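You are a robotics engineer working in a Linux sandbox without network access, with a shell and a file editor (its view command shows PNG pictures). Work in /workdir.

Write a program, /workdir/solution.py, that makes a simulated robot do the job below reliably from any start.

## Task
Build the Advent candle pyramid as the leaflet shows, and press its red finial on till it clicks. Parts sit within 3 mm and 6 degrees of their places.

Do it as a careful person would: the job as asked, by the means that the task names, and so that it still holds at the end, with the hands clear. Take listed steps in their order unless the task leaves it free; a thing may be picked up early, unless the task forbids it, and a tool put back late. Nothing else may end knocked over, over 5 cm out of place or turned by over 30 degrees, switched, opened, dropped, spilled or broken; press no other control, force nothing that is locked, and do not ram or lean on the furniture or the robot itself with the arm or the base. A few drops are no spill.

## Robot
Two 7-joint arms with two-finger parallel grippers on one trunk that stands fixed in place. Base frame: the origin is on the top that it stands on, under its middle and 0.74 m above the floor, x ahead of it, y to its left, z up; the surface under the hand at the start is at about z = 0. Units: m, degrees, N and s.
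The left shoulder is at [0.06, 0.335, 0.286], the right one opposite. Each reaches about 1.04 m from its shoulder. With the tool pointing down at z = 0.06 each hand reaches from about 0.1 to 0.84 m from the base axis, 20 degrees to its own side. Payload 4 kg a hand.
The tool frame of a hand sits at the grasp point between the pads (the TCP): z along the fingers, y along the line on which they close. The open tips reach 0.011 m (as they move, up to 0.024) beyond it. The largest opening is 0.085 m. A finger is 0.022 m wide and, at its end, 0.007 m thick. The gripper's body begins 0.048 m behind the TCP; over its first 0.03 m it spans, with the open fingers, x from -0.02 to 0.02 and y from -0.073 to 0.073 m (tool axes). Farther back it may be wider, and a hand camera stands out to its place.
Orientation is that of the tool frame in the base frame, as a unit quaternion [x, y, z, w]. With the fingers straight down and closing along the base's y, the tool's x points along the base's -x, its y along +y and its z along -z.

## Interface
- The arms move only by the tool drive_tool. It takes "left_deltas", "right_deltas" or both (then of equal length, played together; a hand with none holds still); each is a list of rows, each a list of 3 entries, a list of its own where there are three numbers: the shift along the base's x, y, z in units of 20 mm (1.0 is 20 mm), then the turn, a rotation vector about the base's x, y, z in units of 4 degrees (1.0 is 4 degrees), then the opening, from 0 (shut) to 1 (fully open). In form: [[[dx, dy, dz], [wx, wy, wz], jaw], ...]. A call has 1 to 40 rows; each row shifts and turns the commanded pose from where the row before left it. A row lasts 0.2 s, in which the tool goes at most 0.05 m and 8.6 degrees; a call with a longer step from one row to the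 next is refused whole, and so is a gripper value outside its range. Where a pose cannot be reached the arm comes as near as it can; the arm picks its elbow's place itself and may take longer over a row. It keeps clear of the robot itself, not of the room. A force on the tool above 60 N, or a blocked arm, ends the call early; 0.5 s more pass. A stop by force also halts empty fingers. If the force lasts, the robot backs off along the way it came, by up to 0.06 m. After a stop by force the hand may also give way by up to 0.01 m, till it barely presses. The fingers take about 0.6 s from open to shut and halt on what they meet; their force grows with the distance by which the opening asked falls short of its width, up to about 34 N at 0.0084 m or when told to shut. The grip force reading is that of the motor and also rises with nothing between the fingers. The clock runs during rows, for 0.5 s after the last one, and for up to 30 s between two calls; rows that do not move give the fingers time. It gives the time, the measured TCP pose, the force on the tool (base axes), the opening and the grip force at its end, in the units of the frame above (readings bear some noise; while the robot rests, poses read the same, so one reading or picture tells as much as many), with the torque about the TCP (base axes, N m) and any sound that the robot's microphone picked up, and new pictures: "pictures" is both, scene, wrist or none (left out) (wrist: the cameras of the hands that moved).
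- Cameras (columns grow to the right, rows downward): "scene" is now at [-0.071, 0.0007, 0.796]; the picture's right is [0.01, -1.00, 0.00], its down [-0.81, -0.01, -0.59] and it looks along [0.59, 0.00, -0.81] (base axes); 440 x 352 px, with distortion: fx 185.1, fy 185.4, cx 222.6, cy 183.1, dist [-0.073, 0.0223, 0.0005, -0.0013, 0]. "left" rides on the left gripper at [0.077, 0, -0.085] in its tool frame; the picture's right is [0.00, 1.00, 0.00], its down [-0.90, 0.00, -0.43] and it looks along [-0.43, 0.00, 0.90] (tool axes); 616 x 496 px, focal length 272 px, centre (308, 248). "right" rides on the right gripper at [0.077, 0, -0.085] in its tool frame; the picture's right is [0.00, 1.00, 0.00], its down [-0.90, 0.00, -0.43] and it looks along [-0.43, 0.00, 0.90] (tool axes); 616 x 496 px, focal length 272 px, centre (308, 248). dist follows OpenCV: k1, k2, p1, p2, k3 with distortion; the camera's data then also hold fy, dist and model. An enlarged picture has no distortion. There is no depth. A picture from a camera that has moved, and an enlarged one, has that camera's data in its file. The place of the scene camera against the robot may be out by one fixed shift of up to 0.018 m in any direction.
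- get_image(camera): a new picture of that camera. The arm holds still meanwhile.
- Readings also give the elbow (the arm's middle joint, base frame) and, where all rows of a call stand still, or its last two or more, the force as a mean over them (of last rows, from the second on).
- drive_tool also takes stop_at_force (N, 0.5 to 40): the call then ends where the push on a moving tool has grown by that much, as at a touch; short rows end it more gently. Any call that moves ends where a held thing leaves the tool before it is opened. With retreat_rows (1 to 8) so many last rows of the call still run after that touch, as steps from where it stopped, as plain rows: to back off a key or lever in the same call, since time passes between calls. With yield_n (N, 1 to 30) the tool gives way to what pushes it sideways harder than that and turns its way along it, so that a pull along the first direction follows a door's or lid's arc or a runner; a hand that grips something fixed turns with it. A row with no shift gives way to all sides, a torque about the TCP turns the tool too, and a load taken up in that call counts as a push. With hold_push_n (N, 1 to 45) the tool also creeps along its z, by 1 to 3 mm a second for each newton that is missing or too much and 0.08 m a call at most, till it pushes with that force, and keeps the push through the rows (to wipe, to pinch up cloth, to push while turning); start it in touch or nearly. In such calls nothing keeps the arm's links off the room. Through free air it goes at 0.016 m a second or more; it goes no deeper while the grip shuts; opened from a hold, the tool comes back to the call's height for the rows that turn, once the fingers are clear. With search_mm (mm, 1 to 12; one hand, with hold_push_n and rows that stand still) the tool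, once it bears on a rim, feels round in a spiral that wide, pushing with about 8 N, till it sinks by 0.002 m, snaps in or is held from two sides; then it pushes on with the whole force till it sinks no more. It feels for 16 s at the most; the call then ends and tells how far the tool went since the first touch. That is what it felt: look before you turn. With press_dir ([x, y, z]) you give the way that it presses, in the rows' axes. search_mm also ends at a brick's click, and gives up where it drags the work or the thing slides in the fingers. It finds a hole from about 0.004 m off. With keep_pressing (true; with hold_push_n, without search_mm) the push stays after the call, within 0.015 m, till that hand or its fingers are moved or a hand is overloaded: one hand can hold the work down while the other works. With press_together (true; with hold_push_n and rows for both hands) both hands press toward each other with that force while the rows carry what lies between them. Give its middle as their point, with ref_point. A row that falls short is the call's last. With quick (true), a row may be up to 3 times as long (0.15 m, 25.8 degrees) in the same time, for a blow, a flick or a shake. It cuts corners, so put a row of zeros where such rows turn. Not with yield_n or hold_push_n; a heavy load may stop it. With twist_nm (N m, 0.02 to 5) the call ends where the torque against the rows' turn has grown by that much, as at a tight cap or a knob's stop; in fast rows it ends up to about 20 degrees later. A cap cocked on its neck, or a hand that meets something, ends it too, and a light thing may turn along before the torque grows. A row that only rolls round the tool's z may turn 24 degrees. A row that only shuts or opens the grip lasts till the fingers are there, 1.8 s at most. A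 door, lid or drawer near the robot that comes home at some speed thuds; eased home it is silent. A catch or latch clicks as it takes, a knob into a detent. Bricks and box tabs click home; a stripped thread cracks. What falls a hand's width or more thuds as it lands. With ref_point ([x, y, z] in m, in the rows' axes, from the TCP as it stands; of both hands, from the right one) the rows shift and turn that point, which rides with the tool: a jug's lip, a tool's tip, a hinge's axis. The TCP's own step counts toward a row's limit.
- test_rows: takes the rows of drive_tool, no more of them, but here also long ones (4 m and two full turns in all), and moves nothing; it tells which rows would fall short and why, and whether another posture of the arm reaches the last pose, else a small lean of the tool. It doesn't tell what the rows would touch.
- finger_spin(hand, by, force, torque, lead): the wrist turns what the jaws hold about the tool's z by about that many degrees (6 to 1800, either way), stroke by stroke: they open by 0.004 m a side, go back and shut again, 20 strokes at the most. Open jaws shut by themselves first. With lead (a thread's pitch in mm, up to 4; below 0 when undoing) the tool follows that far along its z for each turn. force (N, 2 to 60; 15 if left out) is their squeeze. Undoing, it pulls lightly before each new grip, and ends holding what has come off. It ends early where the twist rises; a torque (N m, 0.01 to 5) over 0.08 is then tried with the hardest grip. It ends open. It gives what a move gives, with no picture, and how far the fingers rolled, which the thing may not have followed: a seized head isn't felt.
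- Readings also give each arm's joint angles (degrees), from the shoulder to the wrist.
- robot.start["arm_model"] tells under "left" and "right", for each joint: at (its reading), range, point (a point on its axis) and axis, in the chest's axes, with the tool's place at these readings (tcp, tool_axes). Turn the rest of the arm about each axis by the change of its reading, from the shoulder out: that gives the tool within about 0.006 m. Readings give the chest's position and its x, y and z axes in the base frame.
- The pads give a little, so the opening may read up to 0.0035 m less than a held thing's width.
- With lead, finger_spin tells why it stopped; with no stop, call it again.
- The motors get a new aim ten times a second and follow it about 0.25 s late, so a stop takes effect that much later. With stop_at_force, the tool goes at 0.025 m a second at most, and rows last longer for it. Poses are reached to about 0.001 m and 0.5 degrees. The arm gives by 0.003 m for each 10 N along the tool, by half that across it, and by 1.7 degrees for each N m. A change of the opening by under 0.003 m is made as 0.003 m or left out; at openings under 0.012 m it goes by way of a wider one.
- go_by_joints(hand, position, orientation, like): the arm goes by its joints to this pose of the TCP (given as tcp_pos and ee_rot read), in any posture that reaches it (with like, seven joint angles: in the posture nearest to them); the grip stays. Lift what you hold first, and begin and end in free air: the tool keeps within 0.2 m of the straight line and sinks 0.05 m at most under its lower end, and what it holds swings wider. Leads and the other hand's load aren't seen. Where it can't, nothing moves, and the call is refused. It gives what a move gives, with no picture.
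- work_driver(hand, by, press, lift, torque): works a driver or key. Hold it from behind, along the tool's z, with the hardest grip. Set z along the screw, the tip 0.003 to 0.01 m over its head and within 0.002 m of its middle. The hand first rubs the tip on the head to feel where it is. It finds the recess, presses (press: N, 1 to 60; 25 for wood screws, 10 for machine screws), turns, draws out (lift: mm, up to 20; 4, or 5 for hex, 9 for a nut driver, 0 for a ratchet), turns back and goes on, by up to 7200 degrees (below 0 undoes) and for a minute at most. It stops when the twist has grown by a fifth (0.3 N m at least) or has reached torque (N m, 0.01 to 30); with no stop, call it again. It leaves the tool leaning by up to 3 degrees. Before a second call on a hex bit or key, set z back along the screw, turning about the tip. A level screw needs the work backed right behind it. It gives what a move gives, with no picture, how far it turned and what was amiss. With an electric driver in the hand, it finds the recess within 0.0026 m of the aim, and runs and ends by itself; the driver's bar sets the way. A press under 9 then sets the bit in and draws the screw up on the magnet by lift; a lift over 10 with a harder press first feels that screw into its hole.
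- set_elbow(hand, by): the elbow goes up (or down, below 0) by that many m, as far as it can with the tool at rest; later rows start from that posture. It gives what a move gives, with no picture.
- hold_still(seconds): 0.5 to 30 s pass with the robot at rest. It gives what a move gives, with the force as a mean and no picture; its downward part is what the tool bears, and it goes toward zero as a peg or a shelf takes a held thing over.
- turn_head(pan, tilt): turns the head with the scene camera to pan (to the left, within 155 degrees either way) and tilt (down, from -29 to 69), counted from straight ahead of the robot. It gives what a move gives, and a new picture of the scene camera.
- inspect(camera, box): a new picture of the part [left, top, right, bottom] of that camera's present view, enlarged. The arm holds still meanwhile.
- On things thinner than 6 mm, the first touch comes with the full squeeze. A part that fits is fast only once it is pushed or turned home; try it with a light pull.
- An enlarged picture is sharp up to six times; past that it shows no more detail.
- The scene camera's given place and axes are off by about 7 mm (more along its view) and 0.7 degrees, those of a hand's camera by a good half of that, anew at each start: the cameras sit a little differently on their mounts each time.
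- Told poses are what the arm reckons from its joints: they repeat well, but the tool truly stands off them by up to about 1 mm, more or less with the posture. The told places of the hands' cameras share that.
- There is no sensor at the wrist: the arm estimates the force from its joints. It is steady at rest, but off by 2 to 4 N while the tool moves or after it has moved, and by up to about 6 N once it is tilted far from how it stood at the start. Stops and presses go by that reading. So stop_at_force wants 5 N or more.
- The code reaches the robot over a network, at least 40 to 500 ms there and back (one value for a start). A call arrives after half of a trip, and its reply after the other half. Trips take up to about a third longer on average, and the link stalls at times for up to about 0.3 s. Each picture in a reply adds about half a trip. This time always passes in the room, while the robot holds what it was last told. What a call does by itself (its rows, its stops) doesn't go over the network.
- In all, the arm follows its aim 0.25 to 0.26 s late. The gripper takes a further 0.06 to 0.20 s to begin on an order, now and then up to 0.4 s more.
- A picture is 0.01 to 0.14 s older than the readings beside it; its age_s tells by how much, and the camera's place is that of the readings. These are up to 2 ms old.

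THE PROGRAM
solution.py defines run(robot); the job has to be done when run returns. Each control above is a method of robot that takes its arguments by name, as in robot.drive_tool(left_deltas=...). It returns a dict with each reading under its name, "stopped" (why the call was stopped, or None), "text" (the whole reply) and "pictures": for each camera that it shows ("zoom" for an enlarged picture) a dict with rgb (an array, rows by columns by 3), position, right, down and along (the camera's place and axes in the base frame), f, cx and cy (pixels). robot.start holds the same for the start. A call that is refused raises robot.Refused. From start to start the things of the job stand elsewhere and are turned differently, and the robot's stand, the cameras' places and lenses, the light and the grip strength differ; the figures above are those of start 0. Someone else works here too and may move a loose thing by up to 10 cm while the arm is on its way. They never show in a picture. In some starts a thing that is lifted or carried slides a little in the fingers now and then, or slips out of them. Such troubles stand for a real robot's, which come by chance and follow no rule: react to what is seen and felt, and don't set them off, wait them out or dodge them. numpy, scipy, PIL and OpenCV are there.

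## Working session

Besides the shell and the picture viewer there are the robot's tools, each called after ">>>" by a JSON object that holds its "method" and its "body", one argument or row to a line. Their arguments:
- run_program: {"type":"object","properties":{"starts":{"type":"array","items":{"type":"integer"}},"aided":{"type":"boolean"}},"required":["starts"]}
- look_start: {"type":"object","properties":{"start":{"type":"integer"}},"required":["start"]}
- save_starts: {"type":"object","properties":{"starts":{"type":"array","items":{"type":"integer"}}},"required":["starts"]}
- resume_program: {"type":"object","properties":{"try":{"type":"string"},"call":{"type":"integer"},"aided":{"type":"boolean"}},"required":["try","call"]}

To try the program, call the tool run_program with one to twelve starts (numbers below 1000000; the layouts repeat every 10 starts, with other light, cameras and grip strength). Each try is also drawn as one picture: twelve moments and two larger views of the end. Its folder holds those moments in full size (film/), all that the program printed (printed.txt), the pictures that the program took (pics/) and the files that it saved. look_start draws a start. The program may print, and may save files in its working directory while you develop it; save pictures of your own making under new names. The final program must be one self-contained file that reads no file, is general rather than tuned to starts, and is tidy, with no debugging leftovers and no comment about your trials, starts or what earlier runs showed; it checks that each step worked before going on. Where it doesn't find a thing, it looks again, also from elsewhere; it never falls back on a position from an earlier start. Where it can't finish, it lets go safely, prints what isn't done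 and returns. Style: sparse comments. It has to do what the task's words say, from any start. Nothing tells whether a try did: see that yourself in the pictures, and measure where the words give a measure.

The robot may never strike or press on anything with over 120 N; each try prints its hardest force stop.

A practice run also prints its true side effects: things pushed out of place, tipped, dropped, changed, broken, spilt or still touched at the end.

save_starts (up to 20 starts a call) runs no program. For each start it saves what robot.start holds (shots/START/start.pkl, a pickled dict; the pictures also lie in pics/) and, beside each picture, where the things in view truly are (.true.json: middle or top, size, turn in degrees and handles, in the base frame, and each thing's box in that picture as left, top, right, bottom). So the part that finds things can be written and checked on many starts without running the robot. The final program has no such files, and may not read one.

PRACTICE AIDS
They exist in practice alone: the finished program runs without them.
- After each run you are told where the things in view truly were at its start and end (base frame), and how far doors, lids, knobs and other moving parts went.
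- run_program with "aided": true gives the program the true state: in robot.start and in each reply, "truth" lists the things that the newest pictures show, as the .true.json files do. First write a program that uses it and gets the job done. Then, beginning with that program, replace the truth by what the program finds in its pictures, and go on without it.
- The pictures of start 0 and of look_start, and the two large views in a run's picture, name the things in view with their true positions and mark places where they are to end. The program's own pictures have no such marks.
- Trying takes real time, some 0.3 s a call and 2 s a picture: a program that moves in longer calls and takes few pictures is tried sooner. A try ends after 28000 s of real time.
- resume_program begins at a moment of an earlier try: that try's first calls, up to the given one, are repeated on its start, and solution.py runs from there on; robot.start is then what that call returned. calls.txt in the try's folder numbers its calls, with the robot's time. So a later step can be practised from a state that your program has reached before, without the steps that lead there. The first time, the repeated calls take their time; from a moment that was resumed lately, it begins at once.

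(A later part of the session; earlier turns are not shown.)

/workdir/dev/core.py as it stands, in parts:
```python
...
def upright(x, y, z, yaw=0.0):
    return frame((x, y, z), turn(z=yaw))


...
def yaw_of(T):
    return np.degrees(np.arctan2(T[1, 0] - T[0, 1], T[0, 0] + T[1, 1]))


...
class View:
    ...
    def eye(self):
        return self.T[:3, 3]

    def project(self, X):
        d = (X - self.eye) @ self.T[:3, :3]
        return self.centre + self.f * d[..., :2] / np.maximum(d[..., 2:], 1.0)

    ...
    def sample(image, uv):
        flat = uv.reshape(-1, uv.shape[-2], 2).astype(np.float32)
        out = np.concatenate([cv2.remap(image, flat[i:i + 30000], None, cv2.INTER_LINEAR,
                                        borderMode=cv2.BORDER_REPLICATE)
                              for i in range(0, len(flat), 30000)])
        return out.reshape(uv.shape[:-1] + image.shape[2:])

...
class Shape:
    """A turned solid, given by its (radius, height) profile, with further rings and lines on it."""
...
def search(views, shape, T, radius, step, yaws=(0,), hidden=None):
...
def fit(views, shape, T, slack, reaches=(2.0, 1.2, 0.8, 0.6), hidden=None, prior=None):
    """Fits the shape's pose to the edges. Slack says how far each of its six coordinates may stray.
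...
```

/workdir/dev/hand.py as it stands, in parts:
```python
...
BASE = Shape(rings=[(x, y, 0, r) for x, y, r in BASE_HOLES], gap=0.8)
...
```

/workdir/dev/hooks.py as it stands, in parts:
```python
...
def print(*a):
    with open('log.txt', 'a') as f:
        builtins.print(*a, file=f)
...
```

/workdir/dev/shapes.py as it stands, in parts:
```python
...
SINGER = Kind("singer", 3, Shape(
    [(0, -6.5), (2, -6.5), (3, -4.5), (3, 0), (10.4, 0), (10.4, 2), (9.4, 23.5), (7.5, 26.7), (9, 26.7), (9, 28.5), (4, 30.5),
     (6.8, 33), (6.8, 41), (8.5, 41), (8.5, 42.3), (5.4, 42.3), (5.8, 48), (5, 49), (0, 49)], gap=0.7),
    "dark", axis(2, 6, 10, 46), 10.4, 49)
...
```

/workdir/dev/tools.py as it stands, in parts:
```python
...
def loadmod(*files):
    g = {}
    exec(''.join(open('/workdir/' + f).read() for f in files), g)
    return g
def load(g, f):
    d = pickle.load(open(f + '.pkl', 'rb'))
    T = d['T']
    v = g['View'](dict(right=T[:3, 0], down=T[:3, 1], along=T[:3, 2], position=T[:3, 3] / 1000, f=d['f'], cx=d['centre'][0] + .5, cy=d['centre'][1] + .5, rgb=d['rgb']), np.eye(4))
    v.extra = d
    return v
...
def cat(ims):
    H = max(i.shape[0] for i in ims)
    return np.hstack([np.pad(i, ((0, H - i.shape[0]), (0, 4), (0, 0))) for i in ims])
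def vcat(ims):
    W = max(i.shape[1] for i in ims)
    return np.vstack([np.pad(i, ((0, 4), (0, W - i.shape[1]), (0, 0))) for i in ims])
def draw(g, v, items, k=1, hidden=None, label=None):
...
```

```bash
cd /workdir && cat > /tmp/c.py <<'E'
import sys,json,time; sys.path.insert(0,'dev')
from tools import *
g=loadmod('dev/core.py','dev/hand.py','dev/shapes.py')
globals().update(g)
RIM=Shape(rings=[(0,0,0,99.5)],gap=2)
for st in range(20):
    d=pickle.load(open(f'shots/{st}/start.pkl','rb'))
    tr=[t for c in ('scene','left','right') for t in (lambda j: j if isinstance(j,list) else j['things'])(json.load(open(f'shots/{st}/pics/000_{c}.true.json'))) if t['name']=='pyramid base'][0]
    txt=f"{st} {np.array(tr['centre'][:2])*1000} {tr['yaw']:.0f}"
    for c in ('left','right'):
        v=View(d['pictures'][c],np.eye(4))
        t=time.time()
        T,s=search([v],RIM,upright(480,0,20),250,4)
        T,s2=search([v],BASE,T,8,2,range(0,90,3))
        T,sh=fit([v],BASE,T,(9,9,9,2,2,5))
        txt+=f" | {T[:3,3].round(0)} {yaw_of(T):.0f} {s:.2f} {s2:.2f} {sh:.2f} {time.time()-t:.1f}s"
    print(txt)
E
python3 /tmp/c.py
```

```text
0 [544. -33.] 76 | [546. -37.  15.] 75 0.61 0.44 0.46 0.2s | [544. -29.  21.] 75 0.80 0.63 0.45 0.2s
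1 [556. -53.] 96 | [560. -56.  16.] 6 0.69 0.52 0.52 0.2s | [560. -48.  20.] 6 0.77 0.51 0.42 0.2s
2 [550. -14.] 83 | [549. -18.  17.] 84 0.72 0.46 0.52 0.2s | [555. -16.  19.] 84 0.63 0.51 0.44 0.2s
3 [519. -49.] 93 | [514. -48.  20.] 3 0.88 0.74 0.47 0.2s | [520. -51.  24.] 3 0.79 0.60 0.46 0.2s
4 [506. -35.] 75 | [505. -27.  22.] 75 0.79 0.55 0.40 0.2s | [504. -31.  22.] 75 0.79 0.72 0.48 0.2s
5 [525. -52.] 71 | [526. -52.  21.] 72 0.86 0.58 0.51 0.2s | [527. -51.  16.] 72 0.77 0.67 0.41 0.2s
6 [534. -34.] 79 | [531. -34.  22.] 78 0.65 0.49 0.40 0.2s | [530. -32.  19.] 78 0.81 0.57 0.39 0.2s
7 [496. -18.] 99 | [497.  -9.  18.] 9 0.84 0.58 0.41 0.2s | [492. -16.  20.] 9 0.67 0.72 0.49 0.2s
8 [496. -29.] 65 | [493. -32.  18.] 63 0.86 0.55 0.43 0.2s | [492. -18.  22.] 66 0.78 0.43 0.41 0.2s
9 [507. -25.] 81 | [510. -34.  19.] 81 0.85 0.60 0.52 0.2s | [507. -24.  21.] 81 0.82 0.70 0.48 0.1s
10 [544. -33.] 76 | [543. -38.  22.] 75 0.64 0.58 0.78 0.2s | [541. -40.  22.] 75 0.84 0.63 0.43 0.1s
11 [556. -53.] 96 | [553. -54.  22.] 6 0.69 0.52 0.47 0.2s | [560. -54.  21.] 6 0.76 0.67 0.50 0.1s
12 [550. -14.] 83 | [546. -17.  18.] 85 0.70 0.48 0.46 0.2s | [549.  -7.  21.] 83 0.79 0.58 0.51 0.1s
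13 [519. -49.] 93 | [520. -48.  19.] 4 0.81 0.62 0.42 0.2s | [518. -49.  17.] 2 0.83 0.75 0.45 0.1s
14 [506. -35.] 75 | [501. -33.  21.] 75 0.85 0.67 0.42 0.2s | [508. -28.  24.] 75 0.80 0.60 0.49 0.2s
15 [525. -52.] 71 | [525. -53.  18.] 73 0.88 0.61 0.50 0.2s | [522. -51.  19.] 72 0.76 0.61 0.44 0.1s
16 [534. -34.] 79 | [537. -34.  20.] 78 0.80 0.47 0.50 0.2s | [540. -37.  19.] 78 0.82 0.68 0.42 0.2s
17 [496. -18.] 99 | [498. -12.  20.] 9 0.82 0.44 0.45 0.2s | [499. -14.  23.] 10 0.82 0.59 0.53 0.2s
18 [496. -29.] 65 | [498. -24.  20.] 65 0.86 0.64 0.50 0.2s | [493. -27.  21.] 65 0.82 0.62 0.38 0.2s
19 [507. -25.] 81 | [515. -26.  19.] 80 0.84 0.68 0.51 0.2s | [510. -29.  22.] 82 0.78 0.56 0.45 0.2s
```

```bash
cd /workdir && cat > /tmp/a.py <<'E'
import sys; sys.path.insert(0,'dev')
from tools import *
g=loadmod('dev/core.py','dev/hand.py','dev/shapes.py')
ims=[]
for n in ('leaf','leaf4','leaf11','leaf12'):
    v=load(g,f'runs/013_start2/{n}')
    print(v.eye,v.f)
    ims.append(np.clip(255*(v.rgb/255)**.7,0,255).astype('u1')[...,::-1])
cv2.imwrite('v/sv.png',vcat([cat(ims[:2]),cat(ims[2:])]))
E
python3 /tmp/a.py
```

```text
[406.05   3.91 251.12] 272.5
[406.15   3.91 251.32] 1628.6
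[406.15   3.91 251.42] 1590.2
[406.15   3.91 251.32] 1299.7
```

View /workdir/v/sv.png

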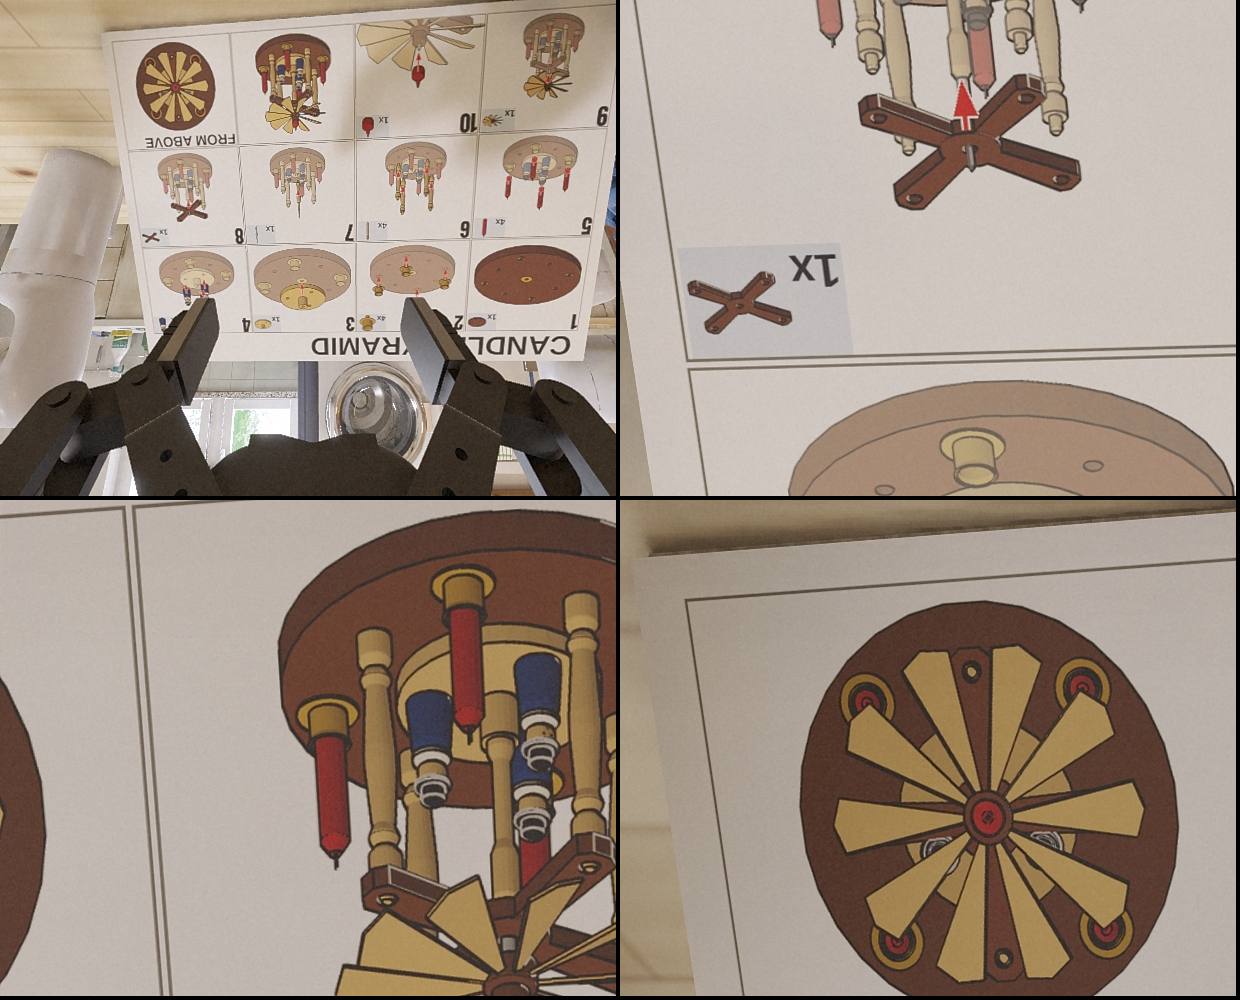

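```bash
cd /workdir && cat > /tmp/a.py <<'E'
import sys; sys.path.insert(0,'dev')
from tools import *
g=loadmod('dev/core.py','dev/hand.py','dev/shapes.py')
ims=[]
for st in (0,2,8,15):
    v=load(g,f'runs/013_start{st}/leaf11')
    im=np.clip(255*(v.rgb/255)**.7,0,255).astype('u1')[...,::-1]
    # blue coats
    m=((im[...,0].astype(int)-im[...,2])>30)
    ys,xs=np.nonzero(m)
    if len(xs)<50: continue
    x0,y0=int(np.median(xs)),int(np.median(ys))
    c=im[max(0,y0-70):y0+150,max(0,x0-130):x0+70][::-1,::-1]
    ims.append(cv2.resize(c,None,fx=3,fy=3,interpolation=cv2.INTER_CUBIC))
cv2.imwrite('v/sv.png',cat(ims[:3]))
E
python3 /tmp/a.py
```

```text
(no output)
```

View /workdir/v/sv.png

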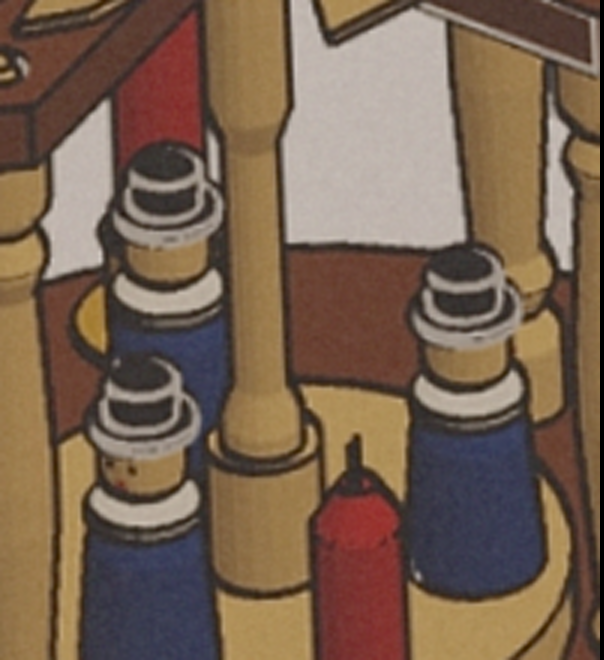

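```bash
cd /workdir && cat > /tmp/a.py <<'E'
import sys; sys.path.insert(0,'dev')
from tools import *
g=loadmod('dev/core.py','dev/hand.py','dev/shapes.py')
globals().update(g)
ims=[];un=[]
for n in ('pre','held'):
    v=load(g,f'runs/012_start0/singer_{n}')
    T=v.extra['pose']
    T,sh=fit([v],SINGER.shape,T,(2,2,2,2,2,0))
    print(T[:3,3],sh,v.eye)
    ims.append(draw(g,v,[(SINGER.shape,T)]))
    a=np.radians(np.arange(-90,90,.5)); z=np.arange(42,28,-.06)
    X=np.stack([6.8*np.cos(a)[None]+0*z[:,None],6.8*np.sin(a)[None]+0*z[:,None],z[:,None]+0*a[None]],-1)+T[:3,3]
    u=v.sample(v.rgb,v.project(X)); l=v.sample(v.lab,v.project(X))
    un.append(np.clip(255*(u/255)**.7,0,255).astype('u1')[...,::-1])
    i,j=np.unravel_index(l[...,1].argmax(),l.shape[:2]); print(z[i],np.degrees(a[j]),l[i,j],np.median(l,(0,1)))
cv2.imwrite('v/sv.png',vcat([cat(ims),cat(un)]))
E
python3 /tmp/a.py
```

```text
[ 596.92 -284.99   15.37] 0.8141012787818909 [ 673.19 -286.22  202.13]
33.719999999999686 -2.0 [30.3  42.15 33.54] [24.73  2.27 12.34]
[ 499.53 -110.31  154.99] 0.6589440703392029 [ 576.79 -110.53  282.14]
33.53999999999968 -3.5 [18.17 32.08 24.17] [12.02  2.26  7.79]
```

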